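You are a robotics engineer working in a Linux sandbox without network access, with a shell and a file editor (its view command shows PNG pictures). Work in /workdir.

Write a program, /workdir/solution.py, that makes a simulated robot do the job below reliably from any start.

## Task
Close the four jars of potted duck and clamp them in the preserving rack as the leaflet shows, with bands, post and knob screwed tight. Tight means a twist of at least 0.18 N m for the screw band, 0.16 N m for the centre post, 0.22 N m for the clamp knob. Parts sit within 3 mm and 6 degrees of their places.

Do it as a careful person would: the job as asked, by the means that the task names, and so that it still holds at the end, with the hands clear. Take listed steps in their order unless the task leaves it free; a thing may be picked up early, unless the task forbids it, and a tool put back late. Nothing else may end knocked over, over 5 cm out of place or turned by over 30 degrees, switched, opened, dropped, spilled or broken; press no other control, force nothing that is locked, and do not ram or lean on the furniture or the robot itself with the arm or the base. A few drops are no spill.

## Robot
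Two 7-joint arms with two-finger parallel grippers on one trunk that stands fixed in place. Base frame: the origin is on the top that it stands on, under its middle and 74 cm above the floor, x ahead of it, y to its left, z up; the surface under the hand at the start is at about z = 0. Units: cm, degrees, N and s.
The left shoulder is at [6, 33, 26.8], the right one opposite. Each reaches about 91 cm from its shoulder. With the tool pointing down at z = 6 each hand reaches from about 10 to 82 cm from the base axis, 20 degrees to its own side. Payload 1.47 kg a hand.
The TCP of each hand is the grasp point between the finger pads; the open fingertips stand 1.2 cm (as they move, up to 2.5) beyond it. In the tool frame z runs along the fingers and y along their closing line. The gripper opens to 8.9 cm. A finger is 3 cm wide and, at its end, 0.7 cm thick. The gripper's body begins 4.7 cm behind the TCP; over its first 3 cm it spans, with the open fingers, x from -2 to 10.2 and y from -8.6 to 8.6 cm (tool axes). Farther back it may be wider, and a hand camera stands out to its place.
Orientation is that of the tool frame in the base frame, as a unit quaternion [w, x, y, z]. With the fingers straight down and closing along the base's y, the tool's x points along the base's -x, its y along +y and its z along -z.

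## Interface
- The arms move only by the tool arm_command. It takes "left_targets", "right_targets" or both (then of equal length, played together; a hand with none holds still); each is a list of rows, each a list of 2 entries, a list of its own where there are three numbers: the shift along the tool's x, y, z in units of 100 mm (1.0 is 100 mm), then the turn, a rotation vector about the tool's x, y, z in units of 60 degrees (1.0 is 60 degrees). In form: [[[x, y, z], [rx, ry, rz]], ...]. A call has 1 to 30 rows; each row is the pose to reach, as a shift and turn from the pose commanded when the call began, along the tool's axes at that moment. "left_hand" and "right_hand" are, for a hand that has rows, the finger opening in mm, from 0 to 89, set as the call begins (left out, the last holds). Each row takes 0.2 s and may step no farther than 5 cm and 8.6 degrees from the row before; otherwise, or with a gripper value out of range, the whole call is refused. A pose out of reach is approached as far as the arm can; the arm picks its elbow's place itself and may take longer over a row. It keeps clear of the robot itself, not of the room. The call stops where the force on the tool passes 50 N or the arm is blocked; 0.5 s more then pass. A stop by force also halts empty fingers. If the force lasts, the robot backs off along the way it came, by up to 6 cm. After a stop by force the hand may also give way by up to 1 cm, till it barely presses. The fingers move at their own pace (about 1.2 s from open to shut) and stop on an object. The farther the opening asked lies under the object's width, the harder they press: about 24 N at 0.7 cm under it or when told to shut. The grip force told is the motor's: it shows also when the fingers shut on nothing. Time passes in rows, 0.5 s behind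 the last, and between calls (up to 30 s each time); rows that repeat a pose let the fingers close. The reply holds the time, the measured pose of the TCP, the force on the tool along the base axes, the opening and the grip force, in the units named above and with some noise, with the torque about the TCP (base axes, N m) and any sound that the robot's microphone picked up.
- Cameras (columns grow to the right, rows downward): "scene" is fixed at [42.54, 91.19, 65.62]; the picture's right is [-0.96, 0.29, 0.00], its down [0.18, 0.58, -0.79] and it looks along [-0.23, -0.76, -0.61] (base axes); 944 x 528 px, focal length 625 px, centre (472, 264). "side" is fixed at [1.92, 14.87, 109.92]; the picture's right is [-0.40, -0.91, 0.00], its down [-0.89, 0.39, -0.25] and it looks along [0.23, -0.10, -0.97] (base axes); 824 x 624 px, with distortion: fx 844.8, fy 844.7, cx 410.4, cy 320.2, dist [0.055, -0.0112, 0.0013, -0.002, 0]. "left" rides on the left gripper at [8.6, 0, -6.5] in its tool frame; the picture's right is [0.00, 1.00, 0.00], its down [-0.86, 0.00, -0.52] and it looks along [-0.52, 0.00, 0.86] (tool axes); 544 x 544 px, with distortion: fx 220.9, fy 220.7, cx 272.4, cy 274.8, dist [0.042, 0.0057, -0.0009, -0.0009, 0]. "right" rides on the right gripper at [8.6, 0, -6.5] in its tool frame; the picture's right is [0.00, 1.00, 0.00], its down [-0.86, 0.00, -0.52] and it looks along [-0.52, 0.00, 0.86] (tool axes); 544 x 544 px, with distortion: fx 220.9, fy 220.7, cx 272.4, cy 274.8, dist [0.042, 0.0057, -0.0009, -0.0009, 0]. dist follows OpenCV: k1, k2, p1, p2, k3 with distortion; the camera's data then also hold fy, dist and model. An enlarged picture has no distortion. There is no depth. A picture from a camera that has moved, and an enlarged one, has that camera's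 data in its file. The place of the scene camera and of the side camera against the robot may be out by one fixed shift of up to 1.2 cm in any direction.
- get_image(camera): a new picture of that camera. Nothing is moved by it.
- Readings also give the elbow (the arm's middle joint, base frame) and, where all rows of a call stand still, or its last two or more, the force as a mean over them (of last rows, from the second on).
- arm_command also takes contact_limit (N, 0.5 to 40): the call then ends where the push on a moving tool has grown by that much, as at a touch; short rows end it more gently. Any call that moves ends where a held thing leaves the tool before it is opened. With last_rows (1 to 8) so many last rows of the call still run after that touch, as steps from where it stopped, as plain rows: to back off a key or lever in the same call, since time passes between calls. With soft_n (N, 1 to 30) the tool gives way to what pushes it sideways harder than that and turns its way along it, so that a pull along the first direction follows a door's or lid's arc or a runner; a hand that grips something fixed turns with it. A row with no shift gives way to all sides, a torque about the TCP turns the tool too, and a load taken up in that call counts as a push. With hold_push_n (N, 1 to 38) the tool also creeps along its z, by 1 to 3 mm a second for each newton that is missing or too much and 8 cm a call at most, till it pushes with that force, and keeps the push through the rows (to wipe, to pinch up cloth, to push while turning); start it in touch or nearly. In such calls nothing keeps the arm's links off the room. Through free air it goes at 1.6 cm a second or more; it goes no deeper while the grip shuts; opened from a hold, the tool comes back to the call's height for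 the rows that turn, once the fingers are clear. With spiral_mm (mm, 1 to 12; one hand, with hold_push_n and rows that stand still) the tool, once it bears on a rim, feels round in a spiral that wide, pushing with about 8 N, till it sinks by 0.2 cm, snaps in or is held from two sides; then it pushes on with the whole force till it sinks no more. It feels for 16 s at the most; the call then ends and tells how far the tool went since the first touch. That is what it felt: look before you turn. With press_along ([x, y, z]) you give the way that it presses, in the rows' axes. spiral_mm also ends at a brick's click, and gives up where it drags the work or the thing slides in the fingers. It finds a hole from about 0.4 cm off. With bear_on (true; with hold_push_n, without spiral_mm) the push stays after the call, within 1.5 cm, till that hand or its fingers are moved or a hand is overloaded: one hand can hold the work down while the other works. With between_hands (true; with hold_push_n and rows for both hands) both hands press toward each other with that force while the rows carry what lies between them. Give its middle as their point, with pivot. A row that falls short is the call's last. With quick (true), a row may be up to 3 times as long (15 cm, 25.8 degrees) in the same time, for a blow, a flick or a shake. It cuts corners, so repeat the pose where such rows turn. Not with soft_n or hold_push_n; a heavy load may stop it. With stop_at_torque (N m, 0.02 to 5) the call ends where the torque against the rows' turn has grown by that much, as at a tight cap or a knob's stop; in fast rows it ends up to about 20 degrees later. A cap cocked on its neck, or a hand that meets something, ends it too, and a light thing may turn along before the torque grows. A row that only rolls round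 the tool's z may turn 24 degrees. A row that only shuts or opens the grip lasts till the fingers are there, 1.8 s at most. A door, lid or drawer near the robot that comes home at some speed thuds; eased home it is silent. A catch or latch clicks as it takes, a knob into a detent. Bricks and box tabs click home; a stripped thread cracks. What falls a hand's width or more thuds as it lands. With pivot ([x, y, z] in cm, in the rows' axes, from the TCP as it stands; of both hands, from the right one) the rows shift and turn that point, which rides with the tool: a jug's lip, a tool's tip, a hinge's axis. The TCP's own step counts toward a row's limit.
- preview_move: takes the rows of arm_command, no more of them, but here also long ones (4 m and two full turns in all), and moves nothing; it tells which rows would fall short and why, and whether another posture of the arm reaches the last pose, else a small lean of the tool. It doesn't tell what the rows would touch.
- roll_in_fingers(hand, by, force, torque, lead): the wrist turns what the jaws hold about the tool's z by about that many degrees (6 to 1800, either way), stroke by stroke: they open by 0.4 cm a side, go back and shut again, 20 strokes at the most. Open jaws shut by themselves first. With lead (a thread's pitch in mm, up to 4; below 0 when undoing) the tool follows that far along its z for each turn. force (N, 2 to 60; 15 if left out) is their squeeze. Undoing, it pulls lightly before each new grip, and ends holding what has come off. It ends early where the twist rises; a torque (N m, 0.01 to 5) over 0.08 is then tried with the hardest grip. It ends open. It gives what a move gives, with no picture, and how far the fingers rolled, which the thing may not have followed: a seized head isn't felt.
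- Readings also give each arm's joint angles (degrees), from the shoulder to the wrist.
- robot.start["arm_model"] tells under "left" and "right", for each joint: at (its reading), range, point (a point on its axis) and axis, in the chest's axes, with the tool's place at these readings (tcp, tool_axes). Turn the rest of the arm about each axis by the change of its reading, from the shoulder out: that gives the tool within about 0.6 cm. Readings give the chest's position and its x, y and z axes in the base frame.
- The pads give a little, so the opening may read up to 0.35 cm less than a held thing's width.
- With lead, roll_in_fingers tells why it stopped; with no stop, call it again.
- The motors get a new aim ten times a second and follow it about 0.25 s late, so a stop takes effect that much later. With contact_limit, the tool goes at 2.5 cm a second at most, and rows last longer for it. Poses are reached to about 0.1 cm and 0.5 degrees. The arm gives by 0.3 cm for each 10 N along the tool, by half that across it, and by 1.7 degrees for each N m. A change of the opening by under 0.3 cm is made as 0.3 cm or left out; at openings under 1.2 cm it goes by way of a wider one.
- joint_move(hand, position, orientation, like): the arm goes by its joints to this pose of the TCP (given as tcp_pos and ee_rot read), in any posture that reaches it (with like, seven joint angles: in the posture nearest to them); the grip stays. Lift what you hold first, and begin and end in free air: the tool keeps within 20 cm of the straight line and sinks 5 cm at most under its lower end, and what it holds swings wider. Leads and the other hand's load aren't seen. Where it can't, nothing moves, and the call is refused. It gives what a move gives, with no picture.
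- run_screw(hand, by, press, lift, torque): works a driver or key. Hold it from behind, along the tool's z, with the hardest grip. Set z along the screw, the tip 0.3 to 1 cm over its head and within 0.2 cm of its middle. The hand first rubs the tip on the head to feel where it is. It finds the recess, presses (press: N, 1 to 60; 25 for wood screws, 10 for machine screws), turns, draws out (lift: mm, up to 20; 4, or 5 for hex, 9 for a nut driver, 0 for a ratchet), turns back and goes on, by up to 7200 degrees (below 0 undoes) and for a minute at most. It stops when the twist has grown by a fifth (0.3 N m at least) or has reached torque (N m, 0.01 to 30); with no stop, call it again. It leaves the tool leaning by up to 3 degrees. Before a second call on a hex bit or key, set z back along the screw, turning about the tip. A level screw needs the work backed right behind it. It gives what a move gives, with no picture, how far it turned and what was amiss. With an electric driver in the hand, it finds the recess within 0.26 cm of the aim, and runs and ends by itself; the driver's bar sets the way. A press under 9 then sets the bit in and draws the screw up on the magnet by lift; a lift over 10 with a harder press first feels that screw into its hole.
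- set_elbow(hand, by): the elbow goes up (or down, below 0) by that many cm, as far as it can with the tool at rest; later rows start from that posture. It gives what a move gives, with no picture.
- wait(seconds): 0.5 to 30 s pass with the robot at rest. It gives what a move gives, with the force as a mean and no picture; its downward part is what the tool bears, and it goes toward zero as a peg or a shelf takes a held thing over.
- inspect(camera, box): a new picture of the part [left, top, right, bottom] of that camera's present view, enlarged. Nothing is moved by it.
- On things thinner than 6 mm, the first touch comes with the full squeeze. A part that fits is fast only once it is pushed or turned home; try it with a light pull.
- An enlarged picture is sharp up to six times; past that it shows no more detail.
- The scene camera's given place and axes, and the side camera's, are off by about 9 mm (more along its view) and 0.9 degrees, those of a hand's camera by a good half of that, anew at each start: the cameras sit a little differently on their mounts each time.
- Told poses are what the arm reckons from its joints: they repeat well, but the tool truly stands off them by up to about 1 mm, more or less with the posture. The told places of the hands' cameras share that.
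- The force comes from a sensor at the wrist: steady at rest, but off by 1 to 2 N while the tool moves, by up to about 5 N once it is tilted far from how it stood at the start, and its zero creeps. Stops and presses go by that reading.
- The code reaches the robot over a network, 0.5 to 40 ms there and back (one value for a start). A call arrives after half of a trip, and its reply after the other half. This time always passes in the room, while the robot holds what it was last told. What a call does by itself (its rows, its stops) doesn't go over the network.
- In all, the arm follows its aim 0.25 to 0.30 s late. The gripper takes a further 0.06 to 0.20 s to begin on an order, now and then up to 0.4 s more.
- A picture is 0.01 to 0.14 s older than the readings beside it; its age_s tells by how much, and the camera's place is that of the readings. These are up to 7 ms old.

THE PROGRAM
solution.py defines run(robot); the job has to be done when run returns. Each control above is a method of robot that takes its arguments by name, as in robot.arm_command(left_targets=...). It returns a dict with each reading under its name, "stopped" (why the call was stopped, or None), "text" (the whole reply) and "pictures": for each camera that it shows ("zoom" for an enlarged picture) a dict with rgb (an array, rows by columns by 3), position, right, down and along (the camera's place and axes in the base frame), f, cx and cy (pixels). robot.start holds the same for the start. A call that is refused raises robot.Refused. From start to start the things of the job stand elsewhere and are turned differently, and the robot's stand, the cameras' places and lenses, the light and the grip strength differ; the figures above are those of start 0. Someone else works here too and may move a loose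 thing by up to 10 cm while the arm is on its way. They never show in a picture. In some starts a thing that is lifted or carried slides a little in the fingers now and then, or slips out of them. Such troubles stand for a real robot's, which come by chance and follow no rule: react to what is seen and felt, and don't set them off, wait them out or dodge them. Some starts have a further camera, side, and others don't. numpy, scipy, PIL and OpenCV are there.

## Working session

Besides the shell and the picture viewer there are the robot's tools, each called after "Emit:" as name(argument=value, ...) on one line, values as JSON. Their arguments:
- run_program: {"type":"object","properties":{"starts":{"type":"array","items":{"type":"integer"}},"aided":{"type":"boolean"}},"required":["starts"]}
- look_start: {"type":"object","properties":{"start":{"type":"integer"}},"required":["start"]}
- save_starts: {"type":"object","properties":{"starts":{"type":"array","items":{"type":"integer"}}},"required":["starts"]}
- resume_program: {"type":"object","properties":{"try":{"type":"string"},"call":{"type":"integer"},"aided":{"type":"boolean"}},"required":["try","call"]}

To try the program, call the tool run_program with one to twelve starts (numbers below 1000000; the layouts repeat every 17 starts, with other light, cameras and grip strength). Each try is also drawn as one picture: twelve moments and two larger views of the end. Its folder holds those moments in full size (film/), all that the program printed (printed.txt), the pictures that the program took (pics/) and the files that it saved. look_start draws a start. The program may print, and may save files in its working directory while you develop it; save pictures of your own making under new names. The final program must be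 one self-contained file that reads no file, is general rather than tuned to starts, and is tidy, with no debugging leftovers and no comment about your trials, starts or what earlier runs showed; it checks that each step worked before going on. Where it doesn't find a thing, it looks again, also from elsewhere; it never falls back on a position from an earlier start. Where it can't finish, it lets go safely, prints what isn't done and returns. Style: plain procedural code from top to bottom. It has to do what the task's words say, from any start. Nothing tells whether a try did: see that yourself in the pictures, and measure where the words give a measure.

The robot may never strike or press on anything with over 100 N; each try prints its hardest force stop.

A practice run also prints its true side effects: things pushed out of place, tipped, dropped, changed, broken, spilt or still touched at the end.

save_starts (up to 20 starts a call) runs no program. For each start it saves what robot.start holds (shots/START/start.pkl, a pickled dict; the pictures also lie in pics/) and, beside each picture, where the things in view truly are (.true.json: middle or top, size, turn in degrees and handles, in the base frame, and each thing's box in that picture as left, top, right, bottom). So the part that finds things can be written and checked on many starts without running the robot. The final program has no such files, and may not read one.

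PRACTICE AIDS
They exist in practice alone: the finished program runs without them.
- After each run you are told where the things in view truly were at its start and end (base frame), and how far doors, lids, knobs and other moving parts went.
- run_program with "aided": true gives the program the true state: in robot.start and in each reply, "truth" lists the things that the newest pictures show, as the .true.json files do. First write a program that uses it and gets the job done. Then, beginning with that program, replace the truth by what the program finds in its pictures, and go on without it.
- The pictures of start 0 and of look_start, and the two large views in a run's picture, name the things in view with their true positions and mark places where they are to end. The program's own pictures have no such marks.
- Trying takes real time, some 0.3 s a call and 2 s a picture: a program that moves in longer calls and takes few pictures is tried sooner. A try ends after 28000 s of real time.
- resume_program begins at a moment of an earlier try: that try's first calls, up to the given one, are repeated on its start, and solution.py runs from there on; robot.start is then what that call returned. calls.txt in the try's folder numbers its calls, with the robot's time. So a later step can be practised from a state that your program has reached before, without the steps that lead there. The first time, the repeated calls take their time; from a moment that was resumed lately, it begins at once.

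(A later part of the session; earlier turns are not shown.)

```bash
cd /workdir; sed -n 420,800p dev/main.py
```

```text
        distances[k] = np.minimum(cv2.distanceTransform((~(edges & alike)).astype(np.uint8), cv2.DIST_L2, 5), 250)
    return distances


def as_view(hand, shot):
    told = camera_pose(shot)
    return dict(pose=told @ rig["mount"][hand], tool=told @ inv(rig["lens"][hand]), rgb=shot["rgb"], f=shot["f"],
                centre=np.array([shot["cx"], shot["cy"]]), distances=edge_distances(shot["rgb"]))


def enlarged(hand, box):
    return rig["robot"].inspect(camera=hand, box=[int(edge) for edge in box])["pictures"]["zoom"]


def wide_view(hand):
    """One sharp picture of all that a hand's camera sees beyond the fingers, joined from six."""
    focal, centre, rgb = 640, 820, np.zeros((1060, 1640, 3), np.uint8)
    for left in (0, 177, 354):
        for upper in (0, 160):
            shot = enlarged(hand, (left, upper, left + 190, upper + 190))
            scale = focal / shot["f"]
            shift = centre - scale * np.array([shot["cx"], shot["cy"]]) + (scale - 1) / 2
            cv2.warpAffine(shot["rgb"], np.c_[scale * np.eye(2), shift], rgb.shape[1::-1], rgb,
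                           borderMode=cv2.BORDER_TRANSPARENT)
    return as_view(hand, dict(shot, rgb=rgb, f=focal, cx=centre, cy=centre))


def close_view(hand, kind, pose, margin=1.5):
    """An enlarged picture of the place where a thing is thought to be."""
    camera = rig["robot"].start["pictures"][hand]
    corners = [(x * (radius + margin), y * (radius + margin), height) for radius, low, high in PARTS[kind]["body"]
               for height in (low, high) for x, y in ((1, 0), (-1, 0), (0, 1), (0, -1))]
    seen = carry(inv(tool(hand) @ rig["lens"][hand] @ rig["mount"][hand]) @ pose, np.array(corners))
    rays = seen[:, :2] / np.maximum(seen[:, 2:], 1)
    at = rays * (1 + 0.045 * np.minimum((rays ** 2).sum(1, keepdims=True), 2)) * camera["f"] + (camera["cx"], camera["cy"])
    size = camera["rgb"].shape[0]
    half = np.clip(np.ptp(at, axis=0).max() / 2, 46, size / 2)
    middle = np.clip((at.min(0) + at.max(0)) / 2, half, size - half)
    return as_view(hand, enlarged(hand, np.r_[middle - half, middle + half]))


def pixels(view, poses, points):
    seen = carry((inv(view["pose"]) @ poses).astype(np.float32), points.astype(np.float32))
    return seen[..., :2] / np.maximum(seen[..., 2:], 0.1) * np.float32(view["f"]) + view["centre"].astype(np.float32)


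def outline(looks, eye):
    """Points and tangents of the edges that show to an eye in the thing's frame."""
    points, tangents = [], []
    for x, y, radius, height in looks.get("circles", []):
        angles = np.linspace(0, 2 * np.pi, int(min(4 + 16 * radius, 44)), endpoint=False) + 0.7 * height
        points.append(np.stack([x + radius * np.cos(angles), y + radius * np.sin(angles), 0 * angles + height], 1))
        tangents.append(np.stack([-np.sin(angles), np.cos(angles), 0 * angles], 1))
    lines = list(looks.get("lines", []))
    for radius, low, high in looks.get("walls", []):
        if norm(eye[:2]) > 1.5 * radius:
            for angle in np.arctan2(eye[Y], eye[X]) + np.array([-1, 1]) * np.arccos(radius / norm(eye[:2])):
                lines.append([(radius * np.cos(angle), radius * np.sin(angle), height) for height in (low, high)])
    for start, end in np.array(lines):
        points.append(np.linspace(start, end, int(min(3 + 2.5 * norm(end - start), 42)))[1:-1])
        tangents.append(np.tile((end - start) / norm(end - start), (len(points[-1]), 1)))
    points, tangents = np.concatenate(points), np.concatenate(tangents)
    rays, shown = eye - points + 1e-6, np.ones(len(points), bool)
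    for x, y, inner, outer, low, high in looks.get("opaque", []):
        reach = (np.linspace(low + 0.02, high - 0.02, 24)[:, None] - points[:, Z]) / rays[:, Z]
        radius = norm(points[:, :2] + reach[..., None] * rays[:, :2] - (x, y), axis=2)
        shown &= ~((reach > 0) & (reach < 1) & (radius > inner + 0.03) & (radius < outer - 0.03)).any(0)
    return points[shown], tangents[shown]


def support(view, poses, edges, slack):
    """For each pose, the share of an outline that lies on edges of the picture, within slack pixels."""
    points, tangents = edges
    at = pixels(view, poses, points)
    run = pixels(view, poses, points + 0.05 * tangents) - at
    direction = np.rint(np.arctan2(run[..., 1], run[..., 0]) / np.pi * DIRECTIONS).astype(int) % DIRECTIONS
    height, width = view["rgb"].shape[:2]
    column, row = np.clip(at[..., 0], 0, width - 1).astype(int), np.clip(at[..., 1], 0, height - 1).astype(int)
    inside = (column > 0) & (column < width - 1) & (row > 0) & (row < height - 1)
    return (inside / (1 + (view["distances"][direction, row, column].astype(np.float32) / slack) ** 2)).mean(-1)


def fit(view, kind, pose, spread, tries=3, rounds=28):
    """The pose near a guess at which a thing's outline suits the picture best, and how well it does.

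    spread tells how uncertain the guess is, as shifts of its top face and turns about it.
    """
    spread = np.maximum(spread, 1e-4)
    pivot = up(LOOKS[kind]["face"][1])
    scale = view["f"] / max((inv(view["pose"]) @ pose @ pivot)[Z, 3], 5)
    random = np.random.default_rng(0)
    results = []
    for attempt in range(tries):
        mean, cover, found = np.zeros(6), np.diag(spread ** 2), pose
        if attempt % 3 == 1:
            cover[3:5, 3:5] *= 0.01
        coarse = max(spread[X] * scale * (0.2 if attempt % 3 == 2 else 0.5), 2)
        for k, slack in enumerate(np.geomspace(coarse, 1.5, rounds)):
            if k % 7 == 0:
                edges = outline(LOOKS[kind], (inv(found) @ view["pose"])[:3, 3])
            steps = random.multivariate_normal(mean, cover, 240, check_valid="ignore")
            scores = support(view, pose @ pivot @ nudge(steps) @ inv(pivot), edges, slack)
            scores -= 0.005 * ((steps / spread) ** 2).sum(1)
            best = steps[np.argsort(-scores)[:30]]
            cover = 0.3 * cover + 0.7 * (best - mean).T @ (best - mean) / len(best)
            mean = best.mean(0)
            found = pose @ pivot @ nudge(mean) @ inv(pivot)
        results.append((float(support(view, found, edges, 2)) - 0.005 * ((mean / spread) ** 2).sum(), attempt, found))
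    score, _, found = max(results)
    return found, score


def colour_suits(view, kind, poses):
    """Whether the top face at each pose has the colour of that kind of thing."""
    radius, height = LOOKS[kind]["face"]
    ring = carry(turned(np.arange(0, 360, 45)), np.array([[radius, 0, height]]))[:, 0]
    at = pixels(view, poses, np.r_[ring, [[0, 0, height]]])
    at = np.clip(at, 0, np.array(view["rgb"].shape[1::-1]) - 1).astype(int)
    samples = view["rgb"][at[..., 1], at[..., 0]] + 1.0
    red, green, blue = np.moveaxis(np.median(samples[..., :-1, :], -2), -1, 0)
    middle = samples[..., -1, :].sum(-1) / (red + green + blue)
    grey = (green > 0.8 * red) & (green < 1.2 * red) & (blue > 0.75 * green)
    return {"jar": (green > 0.75 * red) & (blue < 0.86 * green) & (blue > 0.25 * green),
            "lid": (green > 0.9 * red) & (blue > 0.76 * green) & (green > 80),
            "band": (blue < 0.45 * green) | ((red > 235) & (middle < 0.8)),
            "knob": (green < 0.5 * red) | ((red > 200) & (green < 0.85 * red) & (blue > 0.85 * green)),
            "post": grey, "cross": grey}.get(kind, red > 0)


def doubt(kind, shift, tilt):
    tilt = min(tilt, 1) if kind in ("rack", "leaflet") else tilt
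    return [shift, shift, shift, tilt, tilt, 3 * (kind in ("rack", "cross", "leaflet"))]


def refit(view, kind, pose, shift):
    """Fits a thing that may be tilted, starting both from a guess and from that guess set level."""
    face = up(LOOKS[kind]["face"][1])
    guesses = (pose, upright(pose @ face) @ inv(face))
    return max((fit(view, kind, guess, doubt(kind, shift, 10)) for guess in guesses), key=lambda each: each[1])


def candidates(view, kind):
    """Poses at which a thing of a kind may be standing in a wide view, each with its score."""
    looks = LOOKS[kind]
    height = looks["face"][1]
    keyed = kind in ("rack", "cross")
    level = 0 if kind in ("rack", "leaflet") else 0.45
    xs, ys = np.arange(42 if kind == "leaflet" else -9, 62, 0.35), np.arange(-52, 84, 0.35)
    spots = np.stack(np.meshgrid(xs, ys, level, indexing="ij"), -1)[:, :, 0]
    at = pixels(view, up(height), spots)
    inside = ((at > 5) & (at < np.array(view["rgb"].shape[1::-1]) - 5)).all(2)
    rims = dict(circles=[circle for circle in looks["circles"] if circle[:2] == (0, 0)]) if keyed else looks
    edges = [each[::2] for each in outline(rims, np.array([0, 0, 50.0]))]
    slack = 0.25 * view["f"] / (view["pose"][Z, 3] - height)
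    scores = np.zeros(inside.shape, np.float32)
    scores[inside] = np.concatenate([support(view, poses, edges, slack) * colour_suits(view, kind, poses)
                                     for poses in np.array_split(frame(spots[inside]), 30)])
    peaks = (scores == cv2.dilate(scores, np.ones((9, 9)))) & (scores > 0.35)
    found = []
    for spot in spots[peaks][np.argsort(-scores[peaks])[:PARTS[kind]["count"] + (8 if level else 0)]]:
        poses = frame(spot, spin(Z, np.arange(-45, 45, 3.0) if keyed else np.zeros(1)))
        pose = poses[support(view, poses, outline(looks, view["pose"][:3, 3] - spot), slack).argmax()]
        found.append(fit(view, kind, pose, doubt(kind, 0.6, 12), rounds=21))
    return sorted(found, key=lambda each: -each[1])


# ---------------------------------------------------------------- finding things

def known(kind, fitted=False):
    return [thing for thing in things if thing["kind"] == kind and thing["fitted"] == fitted]


def forget(thing):
    things[:] = [each for each in things if each is not thing]


def covers(view, thing, point):
    """Whether a point lies, in a view, in front of or behind a thing."""
    ray = point - view["pose"][:3, 3]
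    for radius, low, high in PARTS[thing["kind"]]["body"][-1:] if thing["kind"] == "cross" else PARTS[thing["kind"]]["body"]:
        axis = carry(thing["pose"], np.linspace([0, 0, low], [0, 0, high], 6)) - view["pose"][:3, 3]
        if norm(np.cross(axis, ray / norm(ray)), axis=1).min() < radius + 0.3:
            return True
    return False


def printed(point):
    """Whether a point lies on or behind the leaflet, whose drawings look like the parts."""
    spots = [inv(leaflet["pose"]) @ np.r_[point, 1] for leaflet in known("leaflet")]
    return any(spot[X] > -0.5 and abs(spot[Y]) < 22 for spot in spots)


def look_around(hand, kinds):
    """Enters the things of these kinds that a hand's camera sees from where it is."""
    wide = wide_view(hand)
    for kind in kinds:
        for pose, score in candidates(wide, kind):
            thing = dict(kind=kind, pose=pose, score=score, fitted=False, tight=False, lost=False, failures=[])
            same = [each for each in things if each["kind"] == kind and norm(top(each) - top(thing)) < 3]
            hidden = kind != "rack" and any(covers(wide, each, top(thing)) for each in things
                                            if each["kind"] not in (kind, "rack") and each["score"] > score - 0.1)
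            if score < 0.45 or hidden or any(each["fitted"] or each["score"] > 0.7 for each in same):
                continue
            if kind != "leaflet":
                if printed(top(thing)):
                    continue
                view = close_view(hand, kind, pose)
                thing["pose"], thing["score"] = refit(view, kind, pose, 0.4)
                if not colour_suits(view, kind, thing["pose"]) or abs(thing["pose"][Z, 3] - 0.5) > 2:
                    continue
            if thing["score"] > max([PARTS[kind]["sure"]] + [each["score"] for each in same]):
                for each in same:
                    forget(each)
                things.append(thing)
        spare = PARTS[kind]["count"] - len(known(kind, fitted=True))
        for thing in sorted(known(kind), key=lambda each: -each["score"])[spare:]:
            forget(thing)


def lookouts():
    """Tool poses that overlook the table: first from above, then from lower down and aslant."""
    high = [(hand, pointing([23, y, 44], 0, 14)) for hand, y in (("left", 16), ("left", 58), ("right", 2), ("right", -20))]
    low = [(hand, pointing([x, y, 32], yaw * SIDE[hand], 5))
           for hand, x, y, yaw in (("left", 38, 30, 60), ("left", 32, 60, -40), ("right", 40, -18, 50), ("right", 22, -6, -20))]
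    return high + low


def missing(kinds):
    return [kind for kind in kinds if len(known(kind)) + len(known(kind, fitted=True)) < PARTS[kind]["count"]]


def survey(kinds):
    """Looks from one place after another till all the things of these kinds are known."""
    for hand, pose in lookouts():
        if not missing(kinds):
            return
        if bring(hand, rest_posture(hand, pose)):
            look_around(hand, kinds)


def calibrate(hand, rack):
    """Finds how a hand's camera truly sits on its mount, from views of the rack all round the tool's axis."""
    around = obstacles(hand)
    heading = bearing(SHOULDER[hand], rack["pose"][:3, 3])
    for pitch in (0, 20, 40):
        aim = pointing(rack["pose"][:3, 3], heading, pitch)
        poses = [aim @ turned(roll) @ frame([-aside, 0, -distance])
                 for roll, aside, distance in ((-135, 0, 17), (-45, 0, 22), (45, 0, 17), (135, 0, 22), (80, 6, 20))]
        plans = [best_way(hand, [[pose]], 8.9, around) for pose in poses]
        if all(cost < 15 for cost, _, _ in plans):
            break
    cameras, sights = [], []
    for _, _, joints in plans:
        if joints and bring(hand, joints[0]):
            view = close_view(hand, "rack", rack["pose"])
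            pose, score = fit(view, "rack", rack["pose"], [0.7, 0.7, 0.7, 1.5, 1.5, 2], rounds=35)
            if score > 0.55:
                cameras.append(view["pose"] @ inv(rig["mount"][hand]))
                sights.append(inv(view["pose"]) @ pose)
    if len(sights) < 4:
        return False
    corners = np.array([(x, y, PLATE) for x in (-7, 7) for y in (-7, 7)])

    def errors(step):
        points = carry(np.array(cameras) @ nudge(step) @ np.array(sights), corners)
        return np.r_[(points - points.mean(0)).ravel(), (points[..., Z] - PLATE).ravel(), 0.04 * step]

    solution = least_squares(errors, np.zeros(6), loss="soft_l1", f_scale=0.05)
    if np.abs(solution.fun).max() > 0.25:
        return False
    rig["mount"][hand] = nudge(solution.x)
    rack["pose"] = upright(cameras[0] @ rig["mount"][hand] @ sights[0])
    rack["pose"][Z, 3] = 0
    return True


def take_stock():
    """Calibrates both hand cameras on the rack and finds all the parts."""
    for hand in SIDE:
        for _ in range(3):
            survey(["rack"])
            if missing(["rack"]):
                raise RuntimeError("the rack is not to be seen")
            if calibrate(hand, known("rack")[0]):
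                break
            forget(known("rack")[0])
        else:
            raise RuntimeError(f"the {hand} camera could not be calibrated")
    for hand, pose in lookouts()[:4]:
        if bring(hand, rest_posture(hand, pose)):
            look_around(hand, [kind for kind in LOOKS if kind != "rack"])
    survey(list(LOOKS))


# ---------------------------------------------------------------- taking hold

def grips(kind, pitch):
    """The tool poses, in a part's frame, that hold it at a pitch."""
    part = PARTS[kind]
    yaws = np.arange(0, 360, 90 if kind == "cross" else 15)
    return turned(yaws) @ pointing([0, 0, part["at"]], 0, pitch) @ up(part["bite"] - finger_length(part["width"]))


def standoff(kind):
    """From a grip back to where the fingertips are clear of the part."""
    part = PARTS[kind]
    return up(part["at"] - part["bite"] - part["body"][-1][2] - 1.5)


def shunned(hand, thing, poses):
    """A cost for tool poses that are like those in which a hand has failed with a thing."""
    cost = np.zeros(len(poses))
    for failed in [pose for each, pose in thing["failures"] if each == hand]:
        angles = Rotation.from_matrix((inv(failed) @ poses)[:, :3, :3]).magnitude()
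        cost += 1.5 + 5 * np.exp(-(angles / 0.6) ** 2)
    return cost


def fail(hand, thing, pose):
    thing["failures"].append((hand, pose))
    return False


def plan_hold(hand, thing, pitch, roll=0):
    """The best way for a hand to take hold of a thing at a pitch: its cost, the grip and the posture to start in."""
    kind = thing["kind"]
    holds = grips(kind, pitch)
    inner = thing["pose"] @ holds
    outer = inner @ standoff(kind)
    cost, index, joints = best_way(hand, np.stack([hovering(outer), outer, inner], 1), PARTS[kind]["width"] + 1.6,
                                   obstacles(hand, [thing]), 0.15 * abs(pitch) + shunned(hand, thing, inner), roll)
    return (cost, holds[index], joints[0]) if joints else (np.inf, None, None)


def plan_release(hand, thing, grip, goal):
    """The best way to bring a held thing to a goal: its cost, the goal as turned for it and the posture to start in."""
    kind = thing["kind"]
    goals = goal @ turned(np.arange(0, 360, 90 if kind == "cross" else 15))
    ways = np.stack([hovering(goals @ grip), goals @ up(PARTS[kind]["entry"] + 1.5) @ grip, goals @ grip], 1)
    cost, index, joints = best_way(hand, ways, PARTS[kind]["width"] + 1.2, obstacles(hand, [thing]),
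                                   shunned(hand, thing, ways[:, -1]))
    return (cost, goals[index], joints[0]) if joints else (np.inf, None, None)


def choose_hold(thing, goal=None, roll=0, hands=tuple(SIDE)):
    """The best hand, grip and starting posture for a thing that is to be carried to a goal, or turned by roll."""
    best = (np.inf, None)
    for pitch in PITCHES:
        for hand in hands:
            if abs(pitch) <= PARTS[thing["kind"]]["slant"] and 0.15 * abs(pitch) < best[0] - 3:
                cost, grip, joints = plan_hold(hand, thing, pitch, roll)
                if goal is not None and cost < best[0]:
                    cost += plan_release(hand, thing, grip, goal)[0]
                if cost < best[0]:
                    best = (cost, (hand, grip, joints))
    return best


def sight(hand, thing, tilt=False):
    """Measures anew where a thing stands, from close by; tells whether it is there."""
    kind = thing["kind"]
    view = close_view(hand, kind, thing["pose"])
    if tilt:
        pose, score = refit(view, kind, thing["pose"], 0.3)
    elif thing["fitted"] or kind == "rack":
        pose, score = fit(view, kind, thing["pose"], np.multiply(doubt(kind, 0.3, 0), [1, 1, 0.1, 0, 0, 0.3]))
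    else:
        pose, score = fit(view, kind, thing["pose"], doubt(kind, 0.5, 0))
    if score > PARTS[kind]["sure"] - 0.15:
        thing["pose"] = pose
    return score > PARTS[kind]["sure"] - 0.15


def apart(pose, other, distance, angle):
    """Whether two poses differ by more than a distance or an angle."""
    step = as_step(inv(pose) @ other)
    return norm(step[:3]) > distance or norm(step[3:]) > angle


def gripping(hand, kind):
    return -0.45 < rig["now"][hand + "_finger_gap"] - PARTS[kind]["width"] < 0.3
```

```bash
cd /workdir; sed -n 800,1250p dev/main.py; cat dev/trace.py
```

```text
    return -0.45 < rig["now"][hand + "_finger_gap"] - PARTS[kind]["width"] < 0.3


def close_in(hand, thing, grip):
    """Brings the open fingers from a hover round a thing, looking at it on the way; tells whether they got there."""
    kind, planned = thing["kind"], thing["pose"] @ grip
    set_gap(hand, PARTS[kind]["width"] + 1.6)
    for near in (False, True):
        thing["lost"] = not sight(hand, thing, tilt=near and not thing["fitted"])
        if thing["lost"] or apart(planned, thing["pose"] @ grip, 1.5, 7):
            return False
        if glide(hand, thing["pose"] @ grip @ standoff(kind), 1, contact_limit=6):
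            return fail(hand, thing, planned)
    glide(hand, thing["pose"] @ grip, 0.3, contact_limit=5)
    if apart(tool(hand), thing["pose"] @ grip, 0.35, 3):
        glide(hand, thing["pose"] @ grip @ standoff(kind), 1)
        return fail(hand, thing, planned)
    return True


def reach_for(hand, thing, grip, joints):
    return close_in(hand, thing, grip) if bring(hand, joints) else fail(hand, thing, thing["pose"] @ grip)


def let_go(hand, kind):
    """Opens the fingers and draws them back from a part."""
    set_gap(hand, PARTS[kind]["width"] + 1.2)
    rig["held"][hand] = None
    glide(hand, tool(hand) @ standoff(kind), 1)


def holding(hand):
    """Measures how the held part sits in the fingers; tells whether it is still there."""
    thing, grip = rig["held"][hand]
    kind = thing["kind"]
    if gripping(hand, kind):
        square = turned(bearing((0, 0), grip[:3, Y]) - 90)
        guess = tool(hand) @ inv(grip) @ square
        pose, score = fit(close_view(hand, kind, guess, 1), kind, guess, [0.4, 0.08, 0.4, 1.5, 8, 3 * (kind == "cross")])
        if score > 0.3:
            rig["held"][hand] = (thing, square @ inv(pose) @ tool(hand))
        return True
    rig["held"][hand] = None
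    thing["lost"] = True
    return False


def pick_up(hand, thing, grip, joints):
    if not reach_for(hand, thing, grip, joints):
        return False
    set_gap(hand, PARTS[thing["kind"]]["width"] - 0.8)
    if not gripping(hand, thing["kind"]):
        fail(hand, thing, tool(hand))
        let_go(hand, thing["kind"])
        return False
    rig["held"][hand] = (thing, grip)
    thing["fetched from"] = joints
    glide(hand, up(2) @ tool(hand), 0.5)
    rise(hand)
    return holding(hand)


def put_back(hand):
    """Sets the held part down where it was picked up."""
    thing, grip = rig["held"][hand]
    place = thing["pose"] @ grip
    bring(hand, thing["fetched from"])
    if not glide(hand, up(2) @ place, 1.5, contact_limit=5):
        glide(hand, up(-1) @ place, 0.1, contact_limit=4)
    let_go(hand, thing["kind"])
    fail(hand, thing, place)


# ---------------------------------------------------------------- putting parts in place

def held_pose(hand):
    return tool(hand) @ inv(rig["held"][hand][1])


def lower_onto(hand, goal):
    """Lowers the held part from just over its seat till it bears; tells whether it went home."""
    part = PARTS[rig["held"][hand][0]["kind"]]
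    grip = rig["held"][hand][1]
    for _ in range(2):
        glide(hand, goal @ up(part["entry"] + 0.4) @ grip, 0.5, contact_limit=5)
    glide(hand, goal @ up(-0.2) @ grip, 0.1, contact_limit=4)
    if held_pose(hand)[Z, 3] > goal[Z, 3] + part["rest"] + 0.3:
        steer(hand, np.zeros((3, 6)), hold_push_n=6, spiral_mm=3, press_along=(-tool(hand)[Z, :3]).tolist())
    return held_pose(hand)[Z, 3] < goal[Z, 3] + part["rest"] + 0.3


def set_on(hand, seat, offset):
    """Carries the held part to its place on a seat and lets it go there; tells whether it sits."""
    thing = rig["held"][hand][0]
    kind = thing["kind"]
    for _ in range(3):
        _, goal, joints = plan_release(hand, thing, rig["held"][hand][1], seat["pose"] @ offset)
        if goal is None:
            return False
        turned_offset = inv(seat["pose"]) @ goal
        arrived = bring(hand, joints)
        if not holding(hand):
            return False
        if not arrived:
            fail(hand, thing, goal @ rig["held"][hand][1])
            continue
        seat["lost"] = not sight(hand, seat)
        if seat["lost"]:
            return False
        goal = seat["pose"] @ turned_offset
        glide(hand, goal @ up(PARTS[kind]["entry"] + 1.5) @ rig["held"][hand][1], 1.5, contact_limit=6)
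        if not holding(hand):
            return False
        if lower_onto(hand, goal):
            let_go(hand, kind)
            thing["pose"] = resting = goal @ up(PARTS[kind]["rest"])
            thing["lost"] = not sight(hand, thing, tilt=True)
            thing["fitted"] = not thing["lost"] and not apart(thing["pose"], resting, 0.4, 6)
            if thing["fitted"]:
                thing["pose"] = resting
            return thing["fitted"]
        fail(hand, thing, goal @ rig["held"][hand][1])
        rise(hand)
        if not holding(hand):
            return False
    return False


def find_rack_again():
    """Looks for the rack anew and takes what is fitted to it along to where it stands now."""
    rack = known("rack")[0]
    forget(rack)
    survey(["rack"])
    if missing(["rack"]):
        raise RuntimeError("the rack is not to be seen")
    found = known("rack")[0]
    forget(found)
    things.append(rack)
    poses = upright(found["pose"]) @ turned(np.arange(0, 360, 90))
    poses[:, Z, 3] = 0
    shift = poses[np.argmax(poses[:, :3, X] @ rack["pose"][:3, X])] @ inv(rack["pose"])
    for thing in things:
        if thing["fitted"] or thing is rack:
            thing["pose"], thing["lost"] = shift @ thing["pose"], False


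def install(kind, seat, offset):
    """Fetches a part of a kind and sets it on a seat."""
    for _ in range(14):
        survey([kind])
        goal = seat["pose"] @ offset
        astray = [thing for thing in known(kind) if norm(thing["pose"][:2, 3] - goal[:2, 3]) < 5]
        plans = [(*choose_hold(thing, goal), thing) for thing in astray or known(kind)]
        _, plan, thing = min(plans, key=lambda each: each[0], default=(np.inf, None, None))
        if plan is None:
            raise RuntimeError(f"no {kind} is to be seen within reach")
        hand, grip, joints = plan
        if pick_up(hand, thing, grip, joints) and set_on(hand, seat, offset):
            return thing
        if rig["held"][hand]:
            put_back(hand)
        if seat["lost"]:
            find_rack_again()
        if thing["lost"]:
            forget(thing)
            rise(hand)
            glide(hand, up(6) @ tool(hand))
            look_around(hand, [kind])
    raise RuntimeError(f"the {kind} could not be put in its place")


# ---------------------------------------------------------------- screwing

def reach_to_turn(thing, roll):
    """Brings a hand's open fingers round a fitted part, along its axis; returns the hand and the grip."""
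    for _ in range(5):
        plans = [(*plan_hold(hand, thing, 0, roll), hand) for hand in SIDE]
        _, grip, joints, hand = min(plans, key=lambda each: each[0])
        if grip is not None and reach_for(hand, thing, grip, joints):
            return hand, grip
        if thing["lost"]:
            find_rack_again()
    raise RuntimeError(f"the {thing['kind']} cannot be reached to screw it")


def gone_down(hand, thing, home):
    """Lets go of a part that has been turned and looks whether it sits at its home."""
    let_go(hand, thing["kind"])
    thing["pose"] = home
    down = sight(hand, thing, tilt=True) and lean(thing["pose"]) < 4 and thing["pose"][Z, 3] < home[Z, 3] + 0.22
    thing["pose"] = frame(thing["pose"][:3, 3], home[:3, :3])
    return down


def twist_felt(hand, thing):
    """The torque on a hand about a thing's upright axis, in N m."""
    lever = (tool(hand)[:3, 3] - thing["pose"][:3, 3]) / 100
    return (rig["now"][hand + "_ft_torque"] + np.cross(lever, rig["now"][hand + "_wrist_force"]))[Z]


def twist_tight(hand, thing):
    """Turns a part in small steps till the wrist feels that it is tight; tells whether it did.

    It aims well above the twist asked for, and settles for less only where the fingers slip.
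    """
    part, start, most = PARTS[thing["kind"]], tool(hand), 0
    step = as_step(inv(start) @ thing["pose"] @ turned(-2) @ inv(thing["pose"]) @ start)
    for _ in range(12):
        steer(hand, np.zeros((3, 6)))
        slack, before = twist_felt(hand, thing), most
        set_gap(hand, part["width"] - 0.8)
        for _ in range(STROKE // 2):
            steer(hand, [step] * 4)
            most = max(most, twist_felt(hand, thing) - slack)
            if most > 1.45 * part["tight"]:
                return True
        if most == before > 1.15 * part["tight"]:
            return True
        set_gap(hand, part["width"] + 1)
        glide(hand, start)
    return False


def screw_home(thing):
    """Screws the post or the knob down till it is tight."""
    kind, part = thing["kind"], PARTS[thing["kind"]]
    height = thing["pose"][Z, 3] - part["rest"]
    for _ in range(3):
        hand, _ = reach_to_turn(thing, 90)
        for _ in range(5):
            if order("roll_in_fingers", hand=hand, by=1800, force=15, torque=1.2 * part["tight"], lead=1):
                break
        home = up(height - thing["pose"][Z, 3]) @ thing["pose"]
        turn_back(hand)
        tight = twist_tight(hand, thing)
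        thing["tight"] = gone_down(hand, thing, home) and tight
        if thing["tight"]:
            return
    raise RuntimeError(f"the {kind} does not screw down tight")


def turn_back(hand):
    """Rolls the open hand back, if its last joint has no room for a stroke."""
    room = JOINT_HIGH[6] - JOINT_SIGN[hand][6] * rig["now"][hand + "_joint angles"][6]
    if room < 2 * STROKE:
        glide(hand, tool(hand) @ turned(-2 * STROKE))


def run_down(band):
    """Spins a band down its thread, pressing on it so that the jar stands still."""
    part = PARTS["band"]
    height = band["pose"][Z, 3] - part["rest"]
    for _ in range(3):
        hand, grip = reach_to_turn(band, 180)
        home = up(height - band["pose"][Z, 3]) @ band["pose"]
        for left in np.linspace(band["pose"][Z, 3] - height, 0, 4)[:3]:
            glide(hand, up(left) @ home @ grip, 0.5)
            set_gap(hand, part["width"] - 0.8)
            steer(hand, [(0, 0, 0, 0, 0, max(angle, 0)) for angle in range(-24, 181, 12)], hold_push_n=8)
            set_gap(hand, part["width"] + 1)
            glide(hand, up(0.25) @ tool(hand))
            steer(hand, [(0, 0, 0, 0, 0, -angle) for angle in range(20, 181, 20)])
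        if gone_down(hand, band, home):
            return
    raise RuntimeError("a band does not run down its thread")


def plan_tightening(rack, jar, band):
    """Chooses a hand that holds a jar from the side and a grip for the other hand on its band."""
    best = (np.inf, None)
    outward = bearing(rack["pose"][:3, 3], jar["pose"][:3, 3])
    for holder, twister in OTHER.items():
        beside = obstacles(holder, [jar])
        for heading in outward + 180 + np.arange(-70, 71, 10):
            hold = pointing((jar["pose"] @ up(3.7))[:3, 3], heading, 75) @ up(-1.2)
            way = [hovering(hold @ up(-7)), hold @ up(-7), hold @ up(-3.5), hold]
            cost, _, holder_joints = best_way(holder, [way], 7.2, beside, shunned(holder, jar, hold[None]),
                                              limit=min(best[0], BLOCKED))
            if not holder_joints:
                continue
            start = frame(band["pose"][:3, 3], spin(Z, heading + STROKE / 2))
            inner = start @ np.array([grips("band", pitch)[0] for pitch in (0, -15, -30)])
            outer = inner @ standoff("band")
            ways = np.stack([hovering(outer), outer, start @ turned(-STROKE) @ inv(start) @ inner, inner], 1)
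            more, index, twister_joints = best_way(twister, ways, 6.3, obstacles(twister, [jar, band], holder_joints[1]),
                                                   (0, 2, 4) + shunned(twister, band, inner), STROKE)
            if twister_joints and cost + more < best[0]:
                grip = inv(band["pose"]) @ inner[index]
                best = (cost + more, (holder, inv(band["pose"]) @ hold, holder_joints[0], grip, twister_joints[0]))
    return best[1]


def steady(hand, band, hold):
    """Takes hold of a band's jar from a hover beside it; tells whether it did."""
    set_gap(hand, 7.2)
    if glide(hand, band["pose"] @ hold @ up(-7), 1.5, contact_limit=8):
        return False
    band["lost"] = not sight(hand, band)
    if band["lost"] or glide(hand, band["pose"] @ hold @ up(-5), 1, contact_limit=8):
        return False
    glide(hand, band["pose"] @ hold, 0.4, contact_limit=6)
    if apart(tool(hand), band["pose"] @ hold, 0.8, 4):
        return False
    set_gap(hand, PARTS["jar"]["width"] - 0.8)
    return gripping(hand, "jar")


def tighten(rack, jar, band):
    """Tightens a band with one hand while the other holds its jar."""
    for _ in range(5):
        plan = plan_tightening(rack, jar, band)
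        if plan is None:
            break
        holder, hold, holder_joints, grip, twister_joints = plan
        twister = OTHER[holder]
        if bring(holder, holder_joints):
            if steady(holder, band, hold):
                if travel(twister, twister_joints) and close_in(twister, band, grip):
                    tight = twist_tight(twister, band)
                    band["tight"] = gone_down(twister, band, band["pose"]) and tight
                park(twister)
            set_gap(holder, 7.2)
            if tool(holder)[Z, 3] < HOVER / 2:
                glide(holder, band["pose"] @ hold @ up(-7), 1)
            rise(holder)
        if band["tight"]:
            return
        fail(holder, jar, band["pose"] @ hold)
        if band["lost"]:
            find_rack_again()
    raise RuntimeError("a band cannot be tightened")


# ---------------------------------------------------------------- the job

def begin(robot):
    things.clear()
    rig.update(robot=robot, now=robot.start, held=dict.fromkeys(SIDE), mount=dict.fromkeys(SIDE, frame()))
    rig["lens"] = {hand: inv(tool(hand)) @ camera_pose(robot.start["pictures"][hand]) for hand in SIDE}
    rig["parked"] = {hand: rest_posture(hand, pointing([28, 74 * side, 36], 62 * side)) for hand, side in SIDE.items()}


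def assemble():
    take_stock()
    rack = known("rack")[0]
    post = install("post", rack, up(PLATE))
    screw_home(post)
    jars = [install("jar", rack, frame([x, y, PLATE])) for x, y in RINGS]
    lids = [install("lid", jar, up(6.56)) for jar in jars]
    bands = []
    for lid in lids:
        bands.append(install("band", lid, up(-0.51)))
        run_down(bands[-1])
    for jar, band in zip(jars, bands):
        tighten(rack, jar, band)
    post["pose"] = frame(post["pose"][:3, 3], rack["pose"][:3, :3])
    cross = install("cross", post, up(8.14))
    screw_home(install("knob", cross, up(1.8)))


def report():
    """Prints what is not done."""
    for kind in ("post", "jar", "lid", "band", "cross", "knob"):
        fitted = known(kind, fitted=True)
        if len(fitted) < PARTS[kind]["count"]:
            print(f"Not done: {PARTS[kind]['count'] - len(fitted)} x {kind} not in place.")
        if "tight" in PARTS[kind] and not all(thing["tight"] for thing in fitted):
            print(f"Not done: {sum(not thing['tight'] for thing in fitted)} x {kind} not screwed tight.")


def run(robot):
    begin(robot)
    try:
        assemble()
    except (RuntimeError, robot.Refused) as trouble:
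        print(f"Stopped: {trouble}.")
    for hand in SIDE:
        if rig["held"][hand]:
            put_back(hand)
        park(hand)
    report()


# ================= development tracing =================
import pickle, time, traceback
np.set_printoptions(precision=2, suppress=True, linewidth=200)
_t = dict(n=0)
def _log(*a): print('[%4.0f]' % rig['now']['time_s'], *a, flush=True)
def _pose(p): return '%s lean %.1f' % (p[:3, 3], lean(p))
def _draw(view, kind, pose, name):
    im = (255 * (view['rgb'][:, :, ::-1] / 255.) ** 0.8).astype(np.uint8).copy()
    for u in pixels(view, pose, outline(LOOKS[kind], (inv(pose) @ view['pose'])[:3, 3])[0]):
        cv2.circle(im, (int(u[0]), int(u[1])), 1, (255, 0, 255), -1)
    cv2.imwrite(name + '.jpg', im, [1, 85])
def _things():
    for t in things: _log('   thing', t['kind'], 'fitted' if t['fitted'] else '', (t['pose'] @ up(PARTS[t['kind']]['body'][-1][2] / 2 if PARTS[t['kind']]['body'] else 0))[:3, 3], 'lean %.0f score %.2f' % (lean(t['pose']), t['score']))
_order = order
def order(control, **a):
    try: s = _order(control, **a)
    except Exception as e:
        _log('REFUSED', control, {k: np.round(v, 1).tolist() if k in ('position', 'like') else v for k, v in a.items() if 'targets' not in k}, str(e)[:200]); raise
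    n = rig['now']; h = a.get('hand') or ('left' if 'left_targets' in a else 'right')
    skip = ('time_s', 'left_', 'right_', 'chest')
    ex = ' | '.join(l for l in n['text'].split('\n') if l and not l.startswith(skip) and 'allow a turn' not in l)
    q = np.array(n[h + '_joint angles'])
    d = ' DIFF %.0f' % np.abs(q - a['like']).max() if 'like' in a and np.abs(q - a['like']).max() > 15 else ''
    _log(control[:5], h[0], {k: v for k, v in a.items() if k not in ('hand', 'position', 'orientation', 'like') and 'targets' not in k} or '', n[h + '_tcp_pos'], 'q', q.round().astype(int).tolist(), 'gap', n[h + '_finger_gap'], 'F', n[h + '_wrist_force'], 'Tz', n[h + '_ft_torque'][2], d, 'STOP ' + s if s else '', ex[:250])
    return s
_NAMES = dict(rack='rack', post='post', jar='jar', lid='lid', band='band', cross='cross', knob='knob', leaflet='leaflet')
def enlarged(hand, box):
    r = rig['robot'].inspect(camera=hand, box=[int(edge) for edge in box]); _t['truth'] = r.get('truth')
    return r['pictures']['zoom']
def _true(kind, p):
    c = (p @ up(PARTS[kind]['body'][-1][2] / 2 if PARTS[kind]['body'] else 0))[:3, 3]
    ts = [t for t in _t.get('truth') or [] if kind in t['name']]
    if not ts: return ''
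    t = min(ts, key=lambda t: norm(c - t['centre']))
    return 'TRUE off %s tilt %s yaw %s' % (np.array(t['centre']) - c, t['tilt'], t['yaw'])
def _alltruth(tag, kinds=None):
    if 'truth' not in rig['robot'].start: return
    r = rig['robot'].get_image(camera='scene')
    _log('TRUTH', tag, [(t['name'].split()[-1], t['centre'], t['yaw'], t['tilt']) for t in r['truth'] if not kinds or t['name'].split()[-1] in kinds])
_fit = fit
def fit(view, kind, pose, spread, *a, **k):
    p, s = _fit(view, kind, pose, spread, *a, **k)
    if view['rgb'].shape[1] < 1000:
        _t['n'] += 1; d = inv(pose) @ p
        _log('  fit#%d' % _t['n'], kind, _pose(p), 'score %.2f' % s, 'delta', as_step(d), _true(kind, p)); _draw(view, kind, p, 'fit%03d_%s' % (_t['n'], kind))
    return p, s
_calibrate = calibrate
def calibrate(hand, rack):
    ok = _calibrate(hand, rack); _log('MOUNT', hand, ok, as_step(rig['mount'][hand]).round(4).tolist()); return ok

def _wrap(name, show):
    f = globals()[name]
    def g(*a, **k):
        _log('>>', name, show(*a, **k)); r = f(*a, **k)
        _log('<<', name, r if isinstance(r, (bool, np.bool_)) else '')
        if isinstance(r, (bool, np.bool_)) and not r: _alltruth(name)
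        return r
    globals()[name] = g
def _wrap2(name):
    f = globals()[name]
    def g(hand, thing):
        ks = ('rack', 'post', 'knob', 'cross') if thing['kind'] != 'band' else None
        if ks: _alltruth('before twist', ks)
        r = f(hand, thing)
        if ks: _alltruth('after twist', ks)
        return r
    globals()[name] = g
_wrap('install', lambda kind, *a, **k: kind)
_wrap('pick_up', lambda hand, thing, grip, *a: '%s %s %s pitch %.0f' % (hand, thing['kind'], _pose(thing['pose']), 180 - lean(grip)))
_wrap('set_on', lambda hand, *a: hand)
_wrap('lower_onto', lambda hand, goal: '%s goal %s' % (hand, goal[:3, 3]))
_wrap('screw_home', lambda thing: thing['kind'])
_wrap('run_down', lambda *a: '')
_wrap('tighten', lambda *a: '')
_wrap2('twist_tight')
_wrap('twist_tight', lambda hand, thing: hand + ' ' + thing['kind'])
_wrap('put_back', lambda hand: hand)
_wrap('find_rack_again', lambda: '')
_wrap('gone_down', lambda *a: '')
_wrap('steady', lambda hand, *a: hand)
_wrap('look_around', lambda hand, kinds: '%s %s' % (hand, kinds))
_run = run
def run(robot):
    import sys
    try: _run(robot)
    except Exception: traceback.print_exc(file=sys.stdout)
    _things(); print('-' * 2000)
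```

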